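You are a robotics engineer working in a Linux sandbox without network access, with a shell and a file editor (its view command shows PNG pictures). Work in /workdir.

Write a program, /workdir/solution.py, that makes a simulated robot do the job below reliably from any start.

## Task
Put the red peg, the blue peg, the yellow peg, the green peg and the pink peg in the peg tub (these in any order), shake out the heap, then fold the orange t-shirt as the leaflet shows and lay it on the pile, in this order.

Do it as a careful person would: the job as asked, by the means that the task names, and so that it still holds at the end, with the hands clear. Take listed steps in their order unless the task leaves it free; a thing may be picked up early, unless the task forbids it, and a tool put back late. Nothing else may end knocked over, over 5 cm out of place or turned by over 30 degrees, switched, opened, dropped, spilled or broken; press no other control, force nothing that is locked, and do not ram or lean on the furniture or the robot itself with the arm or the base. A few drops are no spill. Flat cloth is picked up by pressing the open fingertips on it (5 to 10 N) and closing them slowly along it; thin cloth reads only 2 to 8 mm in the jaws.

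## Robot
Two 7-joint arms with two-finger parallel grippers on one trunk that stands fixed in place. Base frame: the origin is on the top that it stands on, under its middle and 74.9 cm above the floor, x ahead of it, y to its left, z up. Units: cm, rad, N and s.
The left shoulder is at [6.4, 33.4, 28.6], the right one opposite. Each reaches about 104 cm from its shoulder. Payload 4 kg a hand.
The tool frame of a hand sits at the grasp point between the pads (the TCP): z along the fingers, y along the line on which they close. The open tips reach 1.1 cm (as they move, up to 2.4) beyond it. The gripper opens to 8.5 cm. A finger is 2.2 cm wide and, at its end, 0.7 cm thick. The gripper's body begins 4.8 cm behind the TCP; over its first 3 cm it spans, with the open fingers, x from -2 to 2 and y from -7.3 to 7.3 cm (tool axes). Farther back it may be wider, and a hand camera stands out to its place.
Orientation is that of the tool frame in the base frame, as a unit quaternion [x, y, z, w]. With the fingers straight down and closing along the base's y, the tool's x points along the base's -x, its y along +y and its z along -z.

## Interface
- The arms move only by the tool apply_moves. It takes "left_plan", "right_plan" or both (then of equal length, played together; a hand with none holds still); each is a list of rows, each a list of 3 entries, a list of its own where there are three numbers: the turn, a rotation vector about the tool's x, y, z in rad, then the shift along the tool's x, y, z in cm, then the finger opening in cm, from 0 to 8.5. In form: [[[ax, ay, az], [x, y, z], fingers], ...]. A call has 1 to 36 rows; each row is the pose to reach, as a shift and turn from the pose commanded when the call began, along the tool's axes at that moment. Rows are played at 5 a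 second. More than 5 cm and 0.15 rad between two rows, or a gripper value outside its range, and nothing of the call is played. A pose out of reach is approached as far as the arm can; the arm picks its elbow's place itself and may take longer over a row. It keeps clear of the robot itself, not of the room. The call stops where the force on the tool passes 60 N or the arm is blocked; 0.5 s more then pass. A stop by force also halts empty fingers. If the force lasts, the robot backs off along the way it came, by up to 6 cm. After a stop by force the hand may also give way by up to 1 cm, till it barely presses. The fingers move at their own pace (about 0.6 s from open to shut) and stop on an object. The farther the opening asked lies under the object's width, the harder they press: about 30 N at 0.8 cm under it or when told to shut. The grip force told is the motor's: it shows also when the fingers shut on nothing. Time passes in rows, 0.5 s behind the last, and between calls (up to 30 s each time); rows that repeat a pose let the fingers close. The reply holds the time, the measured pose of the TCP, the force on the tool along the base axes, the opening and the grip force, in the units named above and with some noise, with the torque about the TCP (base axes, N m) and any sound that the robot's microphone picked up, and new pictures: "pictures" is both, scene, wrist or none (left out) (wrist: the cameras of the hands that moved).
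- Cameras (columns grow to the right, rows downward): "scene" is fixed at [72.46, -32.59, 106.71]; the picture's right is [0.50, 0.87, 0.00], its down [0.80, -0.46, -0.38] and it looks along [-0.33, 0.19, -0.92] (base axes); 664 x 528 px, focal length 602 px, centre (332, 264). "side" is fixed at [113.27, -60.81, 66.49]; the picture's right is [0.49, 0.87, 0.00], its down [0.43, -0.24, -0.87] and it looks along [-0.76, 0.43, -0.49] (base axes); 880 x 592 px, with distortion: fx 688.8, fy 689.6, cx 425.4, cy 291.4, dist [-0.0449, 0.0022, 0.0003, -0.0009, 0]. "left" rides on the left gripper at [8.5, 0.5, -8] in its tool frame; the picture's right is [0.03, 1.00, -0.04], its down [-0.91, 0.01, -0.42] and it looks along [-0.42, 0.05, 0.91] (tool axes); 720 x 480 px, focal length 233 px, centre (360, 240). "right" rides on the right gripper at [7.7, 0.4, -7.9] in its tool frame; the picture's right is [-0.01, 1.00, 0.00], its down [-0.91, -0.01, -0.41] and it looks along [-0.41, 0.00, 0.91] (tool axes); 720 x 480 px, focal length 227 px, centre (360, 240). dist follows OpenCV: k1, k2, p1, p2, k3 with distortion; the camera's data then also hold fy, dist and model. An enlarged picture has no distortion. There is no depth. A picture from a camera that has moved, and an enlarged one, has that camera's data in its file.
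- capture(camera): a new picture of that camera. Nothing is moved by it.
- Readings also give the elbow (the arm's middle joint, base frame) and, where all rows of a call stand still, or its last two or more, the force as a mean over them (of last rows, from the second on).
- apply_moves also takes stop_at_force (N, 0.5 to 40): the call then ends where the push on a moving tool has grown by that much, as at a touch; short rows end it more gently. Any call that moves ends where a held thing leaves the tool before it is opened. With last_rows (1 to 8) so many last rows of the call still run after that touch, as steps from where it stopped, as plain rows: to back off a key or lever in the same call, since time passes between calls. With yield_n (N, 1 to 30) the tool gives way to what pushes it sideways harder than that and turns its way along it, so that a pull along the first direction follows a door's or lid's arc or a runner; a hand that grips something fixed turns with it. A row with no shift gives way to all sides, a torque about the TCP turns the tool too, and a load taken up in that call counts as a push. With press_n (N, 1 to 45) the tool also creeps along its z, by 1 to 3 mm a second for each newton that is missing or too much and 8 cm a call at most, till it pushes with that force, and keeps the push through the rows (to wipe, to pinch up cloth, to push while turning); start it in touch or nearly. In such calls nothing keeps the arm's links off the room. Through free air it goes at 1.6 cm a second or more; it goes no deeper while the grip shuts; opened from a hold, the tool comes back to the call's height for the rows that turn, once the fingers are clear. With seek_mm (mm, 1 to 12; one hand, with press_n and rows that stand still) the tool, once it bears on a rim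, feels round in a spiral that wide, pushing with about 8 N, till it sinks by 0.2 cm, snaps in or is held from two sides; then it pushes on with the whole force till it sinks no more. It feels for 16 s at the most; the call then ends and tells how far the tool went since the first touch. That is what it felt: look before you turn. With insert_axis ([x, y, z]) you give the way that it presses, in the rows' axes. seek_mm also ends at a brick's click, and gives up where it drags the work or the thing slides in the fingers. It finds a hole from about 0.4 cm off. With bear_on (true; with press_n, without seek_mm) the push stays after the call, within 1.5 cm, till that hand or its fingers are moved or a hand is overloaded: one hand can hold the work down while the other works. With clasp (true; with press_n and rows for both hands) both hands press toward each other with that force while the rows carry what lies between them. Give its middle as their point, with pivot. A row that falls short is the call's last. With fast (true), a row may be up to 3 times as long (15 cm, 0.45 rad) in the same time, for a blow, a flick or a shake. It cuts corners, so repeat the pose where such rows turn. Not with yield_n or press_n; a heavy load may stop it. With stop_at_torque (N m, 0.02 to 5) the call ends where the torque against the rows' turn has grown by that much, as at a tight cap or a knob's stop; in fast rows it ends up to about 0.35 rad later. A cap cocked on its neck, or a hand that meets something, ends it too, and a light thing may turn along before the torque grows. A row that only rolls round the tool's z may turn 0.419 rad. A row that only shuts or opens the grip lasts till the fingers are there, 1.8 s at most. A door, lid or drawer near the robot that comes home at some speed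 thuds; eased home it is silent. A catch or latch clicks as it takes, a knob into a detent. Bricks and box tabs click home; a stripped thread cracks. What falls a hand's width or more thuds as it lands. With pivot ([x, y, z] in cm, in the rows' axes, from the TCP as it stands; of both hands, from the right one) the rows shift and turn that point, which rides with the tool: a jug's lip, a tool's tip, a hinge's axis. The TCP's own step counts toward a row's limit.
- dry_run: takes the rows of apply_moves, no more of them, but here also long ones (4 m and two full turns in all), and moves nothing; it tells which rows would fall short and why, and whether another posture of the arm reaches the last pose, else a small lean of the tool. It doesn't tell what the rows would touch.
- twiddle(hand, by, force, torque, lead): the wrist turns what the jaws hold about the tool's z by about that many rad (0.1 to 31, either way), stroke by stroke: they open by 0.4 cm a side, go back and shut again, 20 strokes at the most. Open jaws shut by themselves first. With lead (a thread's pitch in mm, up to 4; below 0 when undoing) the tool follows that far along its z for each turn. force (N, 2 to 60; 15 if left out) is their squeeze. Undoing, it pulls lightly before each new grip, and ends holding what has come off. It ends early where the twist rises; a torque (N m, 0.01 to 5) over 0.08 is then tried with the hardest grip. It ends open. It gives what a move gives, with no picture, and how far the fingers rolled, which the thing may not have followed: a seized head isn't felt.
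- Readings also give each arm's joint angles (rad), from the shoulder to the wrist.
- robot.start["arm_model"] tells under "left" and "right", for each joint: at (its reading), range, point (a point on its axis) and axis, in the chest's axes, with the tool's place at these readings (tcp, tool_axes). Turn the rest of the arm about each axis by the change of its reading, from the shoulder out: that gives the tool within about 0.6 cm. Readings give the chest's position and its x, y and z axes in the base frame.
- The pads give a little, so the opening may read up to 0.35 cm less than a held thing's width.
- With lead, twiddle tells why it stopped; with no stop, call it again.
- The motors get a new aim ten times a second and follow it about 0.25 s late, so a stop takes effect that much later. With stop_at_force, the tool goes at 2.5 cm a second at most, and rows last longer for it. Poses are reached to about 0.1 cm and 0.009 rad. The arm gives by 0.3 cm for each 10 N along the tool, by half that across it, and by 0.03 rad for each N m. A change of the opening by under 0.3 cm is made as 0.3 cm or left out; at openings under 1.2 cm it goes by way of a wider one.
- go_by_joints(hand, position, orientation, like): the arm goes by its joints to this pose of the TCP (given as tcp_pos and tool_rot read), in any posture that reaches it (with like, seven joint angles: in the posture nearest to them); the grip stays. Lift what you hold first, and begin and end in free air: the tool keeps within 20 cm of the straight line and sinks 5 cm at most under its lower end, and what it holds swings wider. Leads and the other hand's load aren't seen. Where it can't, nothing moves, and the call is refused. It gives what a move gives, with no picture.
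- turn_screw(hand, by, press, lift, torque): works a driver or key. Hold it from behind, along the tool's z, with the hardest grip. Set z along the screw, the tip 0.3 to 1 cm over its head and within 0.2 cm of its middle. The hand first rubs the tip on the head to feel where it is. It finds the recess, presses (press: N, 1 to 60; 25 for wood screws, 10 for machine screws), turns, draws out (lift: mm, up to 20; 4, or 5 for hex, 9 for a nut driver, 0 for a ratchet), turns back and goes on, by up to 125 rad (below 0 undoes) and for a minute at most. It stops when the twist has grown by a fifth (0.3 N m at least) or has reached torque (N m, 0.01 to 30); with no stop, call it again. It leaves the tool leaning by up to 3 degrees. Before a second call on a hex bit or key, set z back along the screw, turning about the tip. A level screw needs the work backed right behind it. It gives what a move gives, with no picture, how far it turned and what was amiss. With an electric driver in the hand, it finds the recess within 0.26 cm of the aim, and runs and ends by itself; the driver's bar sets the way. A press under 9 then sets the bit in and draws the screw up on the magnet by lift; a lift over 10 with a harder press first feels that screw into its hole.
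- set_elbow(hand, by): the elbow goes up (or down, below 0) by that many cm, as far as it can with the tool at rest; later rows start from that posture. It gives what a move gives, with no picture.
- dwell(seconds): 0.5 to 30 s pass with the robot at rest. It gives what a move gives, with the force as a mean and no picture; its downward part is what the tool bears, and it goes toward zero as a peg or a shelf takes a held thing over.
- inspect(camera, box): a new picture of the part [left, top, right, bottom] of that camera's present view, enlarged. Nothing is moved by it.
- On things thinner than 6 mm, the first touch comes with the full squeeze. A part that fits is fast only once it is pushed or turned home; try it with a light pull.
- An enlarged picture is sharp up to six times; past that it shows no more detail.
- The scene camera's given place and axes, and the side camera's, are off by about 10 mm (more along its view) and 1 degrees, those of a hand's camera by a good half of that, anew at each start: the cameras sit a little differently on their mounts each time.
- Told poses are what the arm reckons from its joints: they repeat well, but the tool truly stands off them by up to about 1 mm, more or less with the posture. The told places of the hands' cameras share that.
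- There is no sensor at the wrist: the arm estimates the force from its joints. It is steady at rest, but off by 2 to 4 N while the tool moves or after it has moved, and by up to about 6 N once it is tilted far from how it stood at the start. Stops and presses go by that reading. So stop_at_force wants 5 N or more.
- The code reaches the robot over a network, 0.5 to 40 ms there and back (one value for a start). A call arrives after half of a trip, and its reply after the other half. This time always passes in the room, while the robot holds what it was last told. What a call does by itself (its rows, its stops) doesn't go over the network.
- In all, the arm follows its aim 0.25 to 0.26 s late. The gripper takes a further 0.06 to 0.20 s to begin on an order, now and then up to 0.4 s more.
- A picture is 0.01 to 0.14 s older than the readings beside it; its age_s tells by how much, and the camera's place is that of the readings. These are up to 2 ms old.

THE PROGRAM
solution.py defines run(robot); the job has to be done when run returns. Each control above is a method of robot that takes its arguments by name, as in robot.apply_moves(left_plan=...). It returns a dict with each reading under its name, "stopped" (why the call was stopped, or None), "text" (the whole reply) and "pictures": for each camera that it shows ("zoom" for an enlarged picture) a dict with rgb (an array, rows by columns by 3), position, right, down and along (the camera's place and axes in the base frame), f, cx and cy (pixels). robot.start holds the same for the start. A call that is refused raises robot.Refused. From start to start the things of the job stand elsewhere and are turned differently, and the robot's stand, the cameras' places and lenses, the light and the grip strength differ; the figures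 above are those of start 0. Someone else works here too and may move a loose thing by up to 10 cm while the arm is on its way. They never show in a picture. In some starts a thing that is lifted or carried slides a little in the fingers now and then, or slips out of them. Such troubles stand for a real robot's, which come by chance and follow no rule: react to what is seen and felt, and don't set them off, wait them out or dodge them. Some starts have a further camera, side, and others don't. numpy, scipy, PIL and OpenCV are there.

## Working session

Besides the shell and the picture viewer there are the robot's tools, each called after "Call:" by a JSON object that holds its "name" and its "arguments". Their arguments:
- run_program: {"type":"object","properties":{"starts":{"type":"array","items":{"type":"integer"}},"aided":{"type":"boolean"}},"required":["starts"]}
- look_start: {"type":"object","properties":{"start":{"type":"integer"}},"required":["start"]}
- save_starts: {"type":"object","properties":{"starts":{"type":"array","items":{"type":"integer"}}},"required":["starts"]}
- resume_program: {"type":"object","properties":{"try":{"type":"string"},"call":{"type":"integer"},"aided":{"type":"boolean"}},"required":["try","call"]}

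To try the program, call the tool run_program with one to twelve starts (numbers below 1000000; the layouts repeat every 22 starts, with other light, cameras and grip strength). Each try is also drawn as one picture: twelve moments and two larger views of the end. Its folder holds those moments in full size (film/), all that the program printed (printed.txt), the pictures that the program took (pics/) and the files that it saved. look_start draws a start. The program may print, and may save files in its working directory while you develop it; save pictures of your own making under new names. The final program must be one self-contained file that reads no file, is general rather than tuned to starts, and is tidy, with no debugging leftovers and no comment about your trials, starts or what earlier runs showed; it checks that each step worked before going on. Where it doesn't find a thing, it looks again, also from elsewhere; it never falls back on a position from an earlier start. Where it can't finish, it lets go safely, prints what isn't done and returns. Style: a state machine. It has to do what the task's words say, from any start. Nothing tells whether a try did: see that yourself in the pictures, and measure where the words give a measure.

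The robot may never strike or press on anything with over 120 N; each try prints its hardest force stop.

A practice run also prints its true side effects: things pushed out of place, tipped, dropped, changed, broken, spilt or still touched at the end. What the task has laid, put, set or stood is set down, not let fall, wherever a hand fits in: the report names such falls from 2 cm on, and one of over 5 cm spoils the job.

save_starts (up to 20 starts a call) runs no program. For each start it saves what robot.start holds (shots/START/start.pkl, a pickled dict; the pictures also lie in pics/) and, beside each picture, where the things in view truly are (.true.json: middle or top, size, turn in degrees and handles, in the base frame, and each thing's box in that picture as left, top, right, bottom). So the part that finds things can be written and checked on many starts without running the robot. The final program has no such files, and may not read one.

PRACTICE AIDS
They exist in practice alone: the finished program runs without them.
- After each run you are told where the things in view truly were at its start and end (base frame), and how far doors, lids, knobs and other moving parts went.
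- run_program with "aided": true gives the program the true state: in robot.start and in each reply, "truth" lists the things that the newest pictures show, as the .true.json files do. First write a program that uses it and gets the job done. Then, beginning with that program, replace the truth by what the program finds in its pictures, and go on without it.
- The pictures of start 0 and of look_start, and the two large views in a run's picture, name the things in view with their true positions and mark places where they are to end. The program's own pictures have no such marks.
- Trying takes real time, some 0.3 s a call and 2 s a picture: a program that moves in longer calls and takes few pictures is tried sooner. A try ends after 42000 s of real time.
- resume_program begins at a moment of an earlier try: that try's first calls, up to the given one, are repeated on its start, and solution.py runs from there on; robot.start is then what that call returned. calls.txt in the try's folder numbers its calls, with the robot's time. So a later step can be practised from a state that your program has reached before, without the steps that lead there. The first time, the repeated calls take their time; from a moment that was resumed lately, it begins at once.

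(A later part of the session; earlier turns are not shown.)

Call:
{"name": "run_program", "arguments": {"starts": [0,3,4,5,6,7,8,9,10,13,21,17], "aided": true}}

```text
start 0: the program ran to its end; ended at 182 s after 121 calls; force stops 0; side effects: none; picture: runs/026_start0/film.png
truly, at the start (base frame, cm): red peg middle [23.7, -23.7, 0.6], turned 100.0 degrees; peg tub inside top [27.8, -11.7, 0.4], turned 6.0 degrees; blue peg middle [15.6, -24.2, -0.3], turned -77.0 degrees; yellow peg middle [34.5, -22.8, 0.6], turned 97.0 degrees; green peg middle [16.5, -35.7, -0.3], turned 150.0 degrees; pink peg middle [33.1, -36.8, 0.6], turned 125.0 degrees; orange t-shirt middle [62.1, -2.2, 2.3], its own corners (two of the hem, then the upper outer ends) [[66.6, -8.8, -0.7], [62.1, -3.0, -0.7], [68.0, 7.1, -0.8], [58.3, -10.8, -0.8]], the middle of its top edge [59.8, 6.2, -0.4], 21% lying open; peg tub middle [27.8, -11.7, 1.8], turned 6.0 degrees; folding leaflet middle [51.6, 24.7, 12.4], turned 7.0 degrees; peg board middle [28.9, -21.6, -0.4], turned 6.0 degrees
truly, at the end (base frame, cm): red peg middle [23.7, -23.7, 0.6], turned 100.0 degrees; peg tub inside top [27.8, -11.6, 0.4], turned 6.0 degrees; blue peg middle [31.3, -12.7, 1.0], turned -84.0 degrees; yellow peg middle [34.5, -22.8, 0.6], turned 97.0 degrees; green peg middle [28.1, -13.3, 2.6], turned 96.0 degrees; pink peg middle [24.5, -12.7, 1.0], turned 96.0 degrees; orange t-shirt middle [62.1, -2.2, 2.3], its own corners (two of the hem, then the upper outer ends) [[66.6, -8.8, -0.7], [62.1, -3.0, -0.7], [68.0, 7.1, -0.8], [58.3, -10.8, -0.8]], the middle of its top edge [59.8, 6.2, -0.4], 21% lying open; folding leaflet middle [51.6, 24.7, 12.4], turned 7.0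 degrees

start 3: the program ran to its end; ended at 210 s after 132 calls; force stops 0; side effects: none; picture: runs/026_start3/film.png
truly, at the start (base frame, cm): red peg middle [23.1, -24.8, 0.9], turned 99.0 degrees; peg tub inside top [27.5, -12.9, 0.7], turned 5.0 degrees; blue peg middle [15.6, -30.9, 0.0], turned 156.0 degrees; yellow peg middle [33.9, -24.1, 0.9], turned 96.0 degrees; green peg middle [25.8, -34.3, 0.9], turned 89.0 degrees; pink peg middle [18.1, -38.7, 0.2], turned 62.0 degrees; orange t-shirt middle [59.0, -1.0, 2.6], its own corners (two of the hem, then the upper outer ends) [[59.5, -8.9, -0.4], [58.6, -1.7, -0.4], [68.8, 4.0, -0.5], [51.3, -6.5, -0.5]], the middle of its top edge [61.2, 7.4, -0.1], 21% lying open; folding leaflet middle [59.0, 23.3, 12.7], turned 0.0 degrees; peg tub middle [27.5, -12.9, 2.1], turned 5.0 degrees
truly, at the end (base frame, cm): red peg middle [30.8, -12.4, 1.3], turned 94.0 degrees; peg tub inside top [27.6, -12.6, 0.7], turned 5.0 degrees; blue peg middle [27.4, -13.8, 1.3], turned 96.0 degrees; yellow peg middle [24.1, -12.4, 1.3], turned 96.0 degrees; green peg middle [29.0, -11.4, 1.3], turned 95.0 degrees; pink peg middle [25.6, -12.5, 1.5], turned 94.0 degrees; orange t-shirt middle [66.8, -14.4, 0.1], its own corners (two of the hem, then the upper outer ends) [[85.1, -34.9, 1.1], [56.1, -32.7, 0.6], [47.7, -3.0, 0.3], [60.5, -18.0, -0.5]], the middle of its top edge [62.2, 3.3, 1.6], 61% lying open; folding leaflet middle [59.0, 23.3, 12.7], turned 0.0 degrees

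start 4: the program ran to its end; ended at 210 s after 130 calls; force stops 0; side effects: green peg was let fall 2 cm into its place; picture: runs/026_start4/film.png
truly, at the start (base frame, cm): red peg middle [17.7, -20.1, 1.2], turned 91.0 degrees; peg tub inside top [23.7, -8.9, 1.0], turned -3.0 degrees; blue peg middle [23.1, -20.1, 1.2], turned 85.0 degrees; yellow peg middle [28.5, -21.0, 1.2], turned 88.0 degrees; green peg middle [10.7, -18.5, 0.3], turned 103.0 degrees; pink peg middle [27.5, -34.4, 1.2], turned -128.0 degrees; orange t-shirt middle [63.2, -1.9, 2.9], its own corners (two of the hem, then the upper outer ends) [[63.6, -9.8, -0.2], [62.9, -2.6, -0.2], [73.1, 2.9, -0.2], [55.5, -7.3, -0.2]], the middle of its top edge [65.6, 6.4, 0.2], 21% lying open; peg tub middle [23.7, -8.9, 2.4], turned -3.0 degrees; folding leaflet middle [65.9, 23.3, 12.9], turned 3.0 degrees
truly, at the end (base frame, cm): red peg middle [20.3, -8.4, 1.6], turned 87.0 degrees; peg tub inside top [23.6, -9.0, 1.0], turned -2.0 degrees; blue peg middle [27.0, -9.3, 1.6], turned 86.0 degrees; yellow peg middle [23.2, -7.7, 1.6], turned 89.0 degrees; green peg middle [25.0, -7.7, 1.6], turned 83.0 degrees; pink peg middle [21.8, -7.9, 2.8], turned -92.0 degrees; orange t-shirt middle [56.9, -5.3, 0.3], its own corners (two of the hem, then the upper outer ends) [[36.2, 8.6, 1.3], [41.4, -17.5, 1.0], [71.5, -20.7, 0.6], [53.6, -16.1, -0.2]], the middle of its top edge [75.8, -2.3, -0.1], 57% lying open; folding leaflet middle [65.9, 23.3, 12.9], turned 3.0 degrees

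start 5: the program ran to its end; ended at 227 s after 142 calls; force stops 0; side effects: green peg was let fall 2 cm into its place; picture: runs/026_start5/film.png
truly, at the start (base frame, cm): red peg middle [22.6, -22.3, 1.4], turned 101.0 degrees; peg tub inside top [26.7, -10.3, 1.2], turned 7.0 degrees; blue peg middle [15.4, -22.2, 0.5], turned 114.0 degrees; yellow peg middle [33.4, -21.4, 1.4], turned 98.0 degrees; green peg middle [20.4, -36.3, 1.2], turned -26.0 degrees; pink peg middle [32.4, -30.8, 1.4], turned 104.0 degrees; orange t-shirt middle [56.9, 0.5, 3.0], its own corners (two of the hem, then the upper outer ends) [[58.6, -7.3, 0.0], [56.6, -0.3, 0.0], [65.8, 6.9, 0.0], [50.1, -6.2, 0.0]], the middle of its top edge [57.7, 9.1, 0.4], 21% lying open; peg tub middle [26.7, -10.3, 2.6], turned 7.0 degrees; peg board middle [27.8, -20.2, 0.3], turned 7.0 degrees
truly, at the end (base frame, cm): red peg middle [29.9, -10.9, 1.8], turned 95.0 degrees; peg tub inside top [26.4, -11.3, 1.2], turned 7.0 degrees; blue peg middle [23.0, -10.5, 1.8], turned 96.0 degrees; yellow peg middle [25.3, -11.3, 1.9], turned 99.0 degrees; green peg middle [28.3, -12.2, 1.8], turned -83.0 degrees; pink peg middle [26.6, -10.1, 1.8], turned 97.0 degrees; orange t-shirt middle [47.8, -6.9, 0.7], its own corners (two of the hem, then the upper outer ends) [[49.0, -33.9, 1.1], [62.7, -20.2, 0.0], [56.5, 12.4, 0.8], [53.9, -3.4, 0.4]], the middle of its top edge [34.6, 9.4, 1.5], 59% lying open; peg tub middle [26.4, -11.3, 2.6], turned 7.0 degrees; folding leaflet middle [61.1, 25.6, 13.1], turned 1.0 degrees; peg board middle [27.3, -21.1, 0.3], turned 7.0 degrees

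start 6: the program ran to its end; ended at 272 s after 167 calls; force stops 0; side effects: none; picture: runs/026_start6/film.png
truly, at the start (base frame, cm): red peg middle [18.6, -22.6, 1.5], turned 96.0 degrees; peg tub inside top [23.5, -10.9, 1.3], turned 2.0 degrees; blue peg middle [29.8, -37.3, 1.4], turned 75.0 degrees; yellow peg middle [29.4, -22.5, 1.5], turned 93.0 degrees; green peg middle [14.8, -38.2, 1.2], turned -119.0 degrees; pink peg middle [11.4, -14.6, 0.6], turned 75.0 degrees; orange t-shirt middle [59.3, -3.8, 3.1], its own corners (two of the hem, then the upper outer ends) [[63.1, -10.8, 0.1], [59.3, -4.5, 0.1], [66.2, 4.9, 0.1], [54.7, -12.0, 0.1]], the middle of its top edge [57.9, 4.8, 0.5], 21% lying open; folding leaflet middle [65.6, 23.1, 13.2], turned 6.0 degrees; peg tub middle [23.5, -10.9, 2.7], turned 2.0 degrees; peg board middle [24.0, -20.9, 0.4], turned 2.0 degrees; folded cream t-shirt middle [84.6, -21.7, 4.0], turned -19.0 degrees
truly, at the end (base frame, cm): red peg middle [28.8, -12.1, 1.9], turned 91.0 degrees; peg tub inside top [25.5, -12.1, 1.3], turned 2.0 degrees; blue peg middle [22.6, -12.1, 3.1], turned 95.0 degrees; yellow peg middle [25.2, -12.0, 1.9], turned 89.0 degrees; green peg middle [26.9, -11.9, 1.9], turned -91.0 degrees; pink peg middle [22.0, -11.8, 1.9], turned 92.0 degrees; orange t-shirt middle [45.1, -16.7, 1.0], its own corners (two of the hem, then the upper outer ends) [[56.0, -3.4, 0.5], [38.0, 5.5, 1.8], [56.4, -17.2, 0.2], [53.0, -28.3, 0.7]], the middle of its top edge [42.7, -36.5, 1.3], 46% lying open; peg tub middle [25.5, -12.1, 2.7], turned 2.0 degrees; peg board middle [25.4, -21.5, 0.4], turned 3.0 degrees; folding leaflet middle [65.4, 22.5, 13.2], turned 8.0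 degrees

start 7: the program ran to its end; ended at 281 s after 165 calls; force stops 0; side effects: none; picture: runs/026_start7/film.png
truly, at the start (base frame, cm): red peg middle [26.6, -38.3, 1.4], turned -149.0 degrees; peg tub inside top [26.9, -13.6, 1.2], turned 0.0 degrees; blue peg middle [26.9, -24.8, 1.4], turned 88.0 degrees; yellow peg middle [33.2, -39.1, 1.4], turned -34.0 degrees; green peg middle [16.3, -39.7, 0.7], turned -42.0 degrees; pink peg middle [13.8, -21.7, 0.5], turned 66.0 degrees; orange t-shirt middle [59.7, -5.2, 3.1], its own corners (two of the hem, then the upper outer ends) [[61.4, -12.9, 0.0], [59.4, -5.9, 0.0], [68.6, 1.3, 0.0], [53.0, -11.9, 0.0]], the middle of its top edge [60.5, 3.5, 0.4], 20% lying open; peg tub middle [26.9, -13.6, 2.6], turned 0.0 degrees; folding leaflet middle [62.5, 20.6, 13.2], turned 3.0 degrees
truly, at the end (base frame, cm): red peg middle [23.5, -13.0, 1.8], turned -92.0 degrees; peg tub inside top [26.9, -13.6, 1.2], turned 0.0 degrees; blue peg middle [30.9, -14.0, 1.8], turned 87.0 degrees; yellow peg middle [26.8, -14.6, 1.8], turned -90.0 degrees; green peg middle [28.6, -13.8, 2.0], turned -90.0 degrees; pink peg middle [31.5, -12.2, 3.0], turned 90.0 degrees; orange t-shirt middle [59.7, -5.2, 3.1], its own corners (two of the hem, then the upper outer ends) [[61.4, -12.9, 0.0], [59.4, -5.9, 0.0], [68.6, 1.3, 0.0], [53.0, -11.9, 0.0]], the middle of its top edge [60.5, 3.5, 0.4], 20% lying open

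start 8: the program ran to its end; ended at 209 s after 131 calls; force stops 1, the hardest at 60 N; side effects: none; picture: runs/026_start8/film.png
truly, at the start (base frame, cm): red peg middle [23.0, -15.8, 1.5], turned 100.0 degrees; peg tub inside top [27.1, -3.7, 1.3], turned 6.0 degrees; blue peg middle [16.7, -19.8, 0.6], turned -81.0 degrees; yellow peg middle [33.8, -14.9, 1.5], turned 97.0 degrees; green peg middle [32.3, -28.1, 1.5], turned 32.0 degrees; pink peg middle [17.2, -29.5, 0.6], turned -76.0 degrees; orange t-shirt middle [64.5, 9.2, 3.1], its own corners (two of the hem, then the upper outer ends) [[66.7, 1.6, 0.1], [64.3, 8.5, 0.1], [73.1, 16.2, 0.1], [58.2, 2.2, 0.1]], the middle of its top edge [64.9, 17.9, 0.5], 21% lying open; folding leaflet middle [51.0, 32.4, 13.2], turned 0.0 degrees; peg tub middle [27.1, -3.7, 2.7], turned 6.0 degrees; peg board middle [28.2, -13.7, 0.4], turned 6.0 degrees
truly, at the end (base frame, cm): red peg middle [30.5, -3.7, 1.9], turned 94.0 degrees; peg tub inside top [27.2, -4.0, 1.3], turned 6.0 degrees; blue peg middle [26.3, -2.8, 1.9], turned -93.0 degrees; yellow peg middle [24.0, -4.4, 1.9], turned 96.0 degrees; green peg middle [28.6, -3.0, 1.9], turned 99.0 degrees; pink peg middle [25.5, -4.3, 3.1], turned -84.0 degrees; orange t-shirt middle [47.1, 0.4, 1.2], its own corners (two of the hem, then the upper outer ends) [[43.2, 17.5, 0.1], [58.1, -4.5, 0.1], [44.9, -26.1, 1.3], [44.3, 19.9, 1.1]], the middle of its top edge [51.2, -3.4, 0.6], 33% lying open; folding leaflet middle [51.0, 32.4, 13.2], turned 0.0 degrees; peg tub middle [27.2, -4.0, 2.7], turned 6.0 degrees; peg board middle [28.2, -13.7, 0.4], turned 6.0 degrees

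start 9: the program ran to its end; ended at 272 s after 162 calls; force stops 0; side effects: green peg was let fall 2 cm into its place; picture: runs/026_start9/film.png
truly, at the start (base frame, cm): red peg middle [18.4, -21.3, 0.9], turned 95.0 degrees; peg tub inside top [23.5, -9.7, 0.7], turned 1.0 degrees; blue peg middle [23.8, -20.9, 0.9], turned 89.0 degrees; yellow peg middle [8.2, -12.1, 0.0], turned -116.0 degrees; green peg middle [9.9, -23.0, 0.0], turned 136.0 degrees; pink peg middle [27.4, -30.6, 0.9], turned 98.0 degrees; orange t-shirt middle [54.4, 3.8, 2.6], its own corners (two of the hem, then the upper outer ends) [[56.3, -3.9, -0.4], [54.1, 3.1, -0.4], [63.2, 10.5, -0.5], [47.8, -3.0, -0.5]], the middle of its top edge [55.1, 12.5, -0.1], 20% lying open; peg tub middle [23.5, -9.7, 2.1], turned 1.0 degrees; folding leaflet middle [47.9, 28.4, 12.7], turned 2.0 degrees; peg board middle [23.8, -19.7, -0.1], turned 1.0 degrees
truly, at the end (base frame, cm): red peg middle [20.0, -9.1, 1.3], turned 93.0 degrees; peg tub inside top [23.5, -9.9, 0.7], turned 2.0 degrees; blue peg middle [27.4, -9.9, 1.3], turned 103.0 degrees; yellow peg middle [22.8, -9.4, 1.3], turned -93.0 degrees; green peg middle [25.4, -11.2, 1.5], turned 96.0 degrees; pink peg middle [25.1, -8.7, 3.1], turned 91.0 degrees; orange t-shirt middle [54.4, 3.8, 2.6], its own corners (two of the hem, then the upper outer ends) [[56.3, -3.9, -0.4], [54.1, 3.1, -0.4], [63.2, 10.5, -0.5], [47.8, -3.0, -0.5]], the middle of its top edge [55.1, 12.5, -0.1], 20% lying open; folding leaflet middle [47.9, 28.4, 12.7], turned 2.0 degrees

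start 10: the program ran to its end; ended at 215 s after 134 calls; force stops 0; side effects: none; picture: runs/026_start10/film.png
truly, at the start (base frame, cm): red peg middle [20.1, -18.7, 1.4], turned 104.0 degrees; peg tub inside top [23.5, -6.4, 1.2], turned 10.0 degrees; blue peg middle [10.1, -9.7, 0.5], turned -104.0 degrees; yellow peg middle [30.8, -17.1, 1.4], turned 101.0 degrees; green peg middle [21.6, -33.1, 1.4], turned 119.0 degrees; pink peg middle [29.7, -31.3, 1.4], turned 44.0 degrees; orange t-shirt middle [57.7, 4.0, 3.1], its own corners (two of the hem, then the upper outer ends) [[61.0, -3.2, 0.0], [57.6, 3.3, 0.0], [65.2, 12.1, 0.0], [52.5, -3.8, 0.0]], the middle of its top edge [56.9, 12.7, 0.4], 20% lying open; folding leaflet middle [43.8, 28.2, 13.2], turned 5.0 degrees; peg tub middle [23.5, -6.4, 2.6], turned 10.0 degrees; peg board middle [25.2, -16.3, 0.4], turned 10.0 degrees
truly, at the end (base frame, cm): red peg middle [26.9, -5.8, 1.8], turned 100.0 degrees; peg tub inside top [23.6, -6.6, 1.2], turned 10.0 degrees; blue peg middle [23.4, -5.7, 1.8], turned -78.0 degrees; yellow peg middle [19.3, -7.2, 1.8], turned 87.0 degrees; green peg middle [21.8, -8.3, 2.0], turned 93.0 degrees; pink peg middle [24.9, -5.1, 1.8], turned 102.0 degrees; orange t-shirt middle [60.8, -1.0, 0.5], its own corners (two of the hem, then the upper outer ends) [[45.9, -15.3, 0.1], [61.1, -26.1, 1.6], [49.1, 1.7, 0.6], [52.5, 18.3, 1.1]], the middle of its top edge [70.6, 16.2, 1.0], 57% lying open; folding leaflet middle [43.8, 28.2, 13.2], turned 5.0 degrees; peg tub middle [23.6, -6.6, 2.6], turned 10.0 degrees

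start 13: the program ran to its end; ended at 252 s after 152 calls; force stops 0; side effects: none; picture: runs/026_start13/film.png
truly, at the start (base frame, cm): red peg middle [19.2, -19.5, 1.4], turned 93.0 degrees; peg tub inside top [24.8, -8.1, 1.2], turned -1.0 degrees; blue peg middle [24.6, -19.3, 1.4], turned 87.0 degrees; yellow peg middle [30.0, -20.0, 1.4], turned 90.0 degrees; green peg middle [10.7, -22.5, 0.5], turned -122.0 degrees; pink peg middle [26.4, -32.7, 1.4], turned 157.0 degrees; orange t-shirt middle [53.9, -0.2, 3.1], its own corners (two of the hem, then the upper outer ends) [[55.0, -8.0, 0.0], [53.6, -0.9, 0.0], [63.3, 5.6, 0.0], [46.6, -6.2, 0.0]], the middle of its top edge [55.4, 8.4, 0.4], 21% lying open; folding leaflet middle [51.3, 25.2, 13.2], turned 2.0 degrees; peg board middle [24.6, -18.1, 0.4], turned -1.0 degrees; peg tub middle [24.8, -8.1, 2.6], turned -1.0 degrees
truly, at the end (base frame, cm): red peg middle [20.9, -7.1, 1.8], turned 91.0 degrees; peg tub inside top [24.8, -8.3, 1.2], turned -1.0 degrees; blue peg middle [28.6, -8.4, 1.8], turned 86.0 degrees; yellow peg middle [24.4, -9.1, 1.8], turned 83.0 degrees; green peg middle [26.9, -7.3, 2.0], turned -92.0 degrees; pink peg middle [22.4, -7.3, 2.0], turned -94.0 degrees; orange t-shirt middle [64.6, -7.1, 0.4], its own corners (two of the hem, then the upper outer ends) [[63.5, -34.5, 1.0], [55.2, -9.9, 0.0], [83.0, 11.7, 0.0], [42.9, -11.4, 0.6]], the middle of its top edge [58.8, 8.6, 0.1], 66% lying open; folding leaflet middle [51.3, 25.2, 13.2], turned 2.0 degrees

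start 21: the program ran to its end; ended at 257 s after 170 calls; force stops 0; side effects: none; picture: runs/026_start21/film.png
truly, at the start (base frame, cm): red peg middle [53.8, -44.3, 1.1], turned 178.0 degrees; peg tub inside top [42.9, -37.7, 0.9], turned 84.0 degrees; blue peg middle [54.1, -38.9, 1.1], turned 172.0 degrees; yellow peg middle [51.3, -52.3, 0.2], turned 130.0 degrees; green peg middle [69.0, -36.5, 1.1], turned 72.0 degrees; pink peg middle [64.8, -53.6, 0.2], turned 45.0 degrees; orange t-shirt middle [37.7, -8.3, 2.8], its own corners (two of the hem, then the upper outer ends) [[45.6, -8.1, -0.2], [38.3, -8.7, -0.2], [33.1, 1.7, -0.3], [42.9, -16.2, -0.3]], the middle of its top edge [29.4, -5.8, 0.2], 21% lying open; peg tub middle [42.9, -37.7, 2.3], turned 84.0 degrees; peg board middle [52.9, -38.7, 0.1], turned 84.0 degrees; folding leaflet middle [16.3, 0.2, 12.9], turned 83.0 degrees
truly, at the end (base frame, cm): red peg middle [43.5, -34.3, 1.5], turned 174.0 degrees; peg tub inside top [42.9, -37.7, 0.9], turned 84.0 degrees; blue peg middle [43.3, -36.3, 2.0], turned 173.0 degrees; yellow peg middle [42.8, -40.2, 1.7], turned 175.0 degrees; green peg middle [43.3, -41.7, 1.5], turned 178.0 degrees; pink peg middle [42.7, -38.0, 1.5], turned 176.0 degrees; orange t-shirt middle [51.0, -0.9, 0.7], its own corners (two of the hem, then the upper outer ends) [[53.2, -19.2, 0.4], [73.9, -8.1, 1.0], [48.7, -13.8, -0.2], [31.2, 6.0, 0.4]], the middle of its top edge [36.5, 8.9, -0.2], 46% lying open; folded cream t-shirt middle [57.2, 30.7, 3.7], turned 93.0 degrees; folded blue t-shirt middle [57.0, 31.0, 1.5], turned 90.0 degrees; pile board middle [57.3, 31.2, 0.1], turned 92.0 degrees; folding leaflet middle [16.3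, 0.2, 12.9], turned 83.0 degrees

start 17: the program ran to its end; ended at 187 s after 131 calls; force stops 2, the hardest at 60 N; side effects: none; picture: runs/026_start17/film.png
truly, at the start (base frame, cm): red peg middle [17.6, -30.3, 0.5], turned 8.0 degrees; peg tub inside top [19.4, -16.7, 1.2], turned 86.0 degrees; blue peg middle [30.6, -17.4, 1.4], turned 174.0 degrees; yellow peg middle [31.5, -12.1, 1.4], turned 177.0 degrees; green peg middle [46.7, -25.5, 0.7], turned -118.0 degrees; pink peg middle [43.1, -13.9, 1.4], turned -83.0 degrees; orange t-shirt middle [14.9, 16.5, 3.1], its own corners (two of the hem, then the upper outer ends) [[22.7, 18.0, 0.1], [15.6, 16.2, 0.1], [8.7, 25.6, 0.0], [21.4, 9.6, 0.0]], the middle of its top edge [6.3, 17.6, 0.4], 21% lying open; peg board middle [29.4, -17.3, 0.4], turned 86.0 degrees
truly, at the end (base frame, cm): red peg middle [20.9, -17.2, 1.8], turned -4.0 degrees; peg tub inside top [20.3, -17.1, 1.2], turned 87.0 degrees; blue peg middle [20.6, -13.8, 1.8], turned 177.0 degrees; yellow peg middle [19.3, -20.3, 1.8], turned 176.0 degrees; green peg middle [20.3, -15.5, 2.0], turned 178.0 degrees; pink peg middle [44.1, -14.5, 1.4], turned -83.0 degrees; orange t-shirt middle [14.9, 16.5, 3.1], its own corners (two of the hem, then the upper outer ends) [[22.7, 18.0, 0.1], [15.6, 16.2, 0.1], [8.7, 25.6, 0.0], [21.4, 9.6, 0.0]], the middle of its top edge [6.3, 17.6, 0.4], 21% lying open; folded cream t-shirt middle [37.5, 45.5, 3.9], turned 101.0 degrees; folded blue t-shirt middle [37.3, 45.7, 1.8], turned 99.0 degrees; pile board middle [37.5, 46.0, 0.4], turned 100.0 degrees
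```

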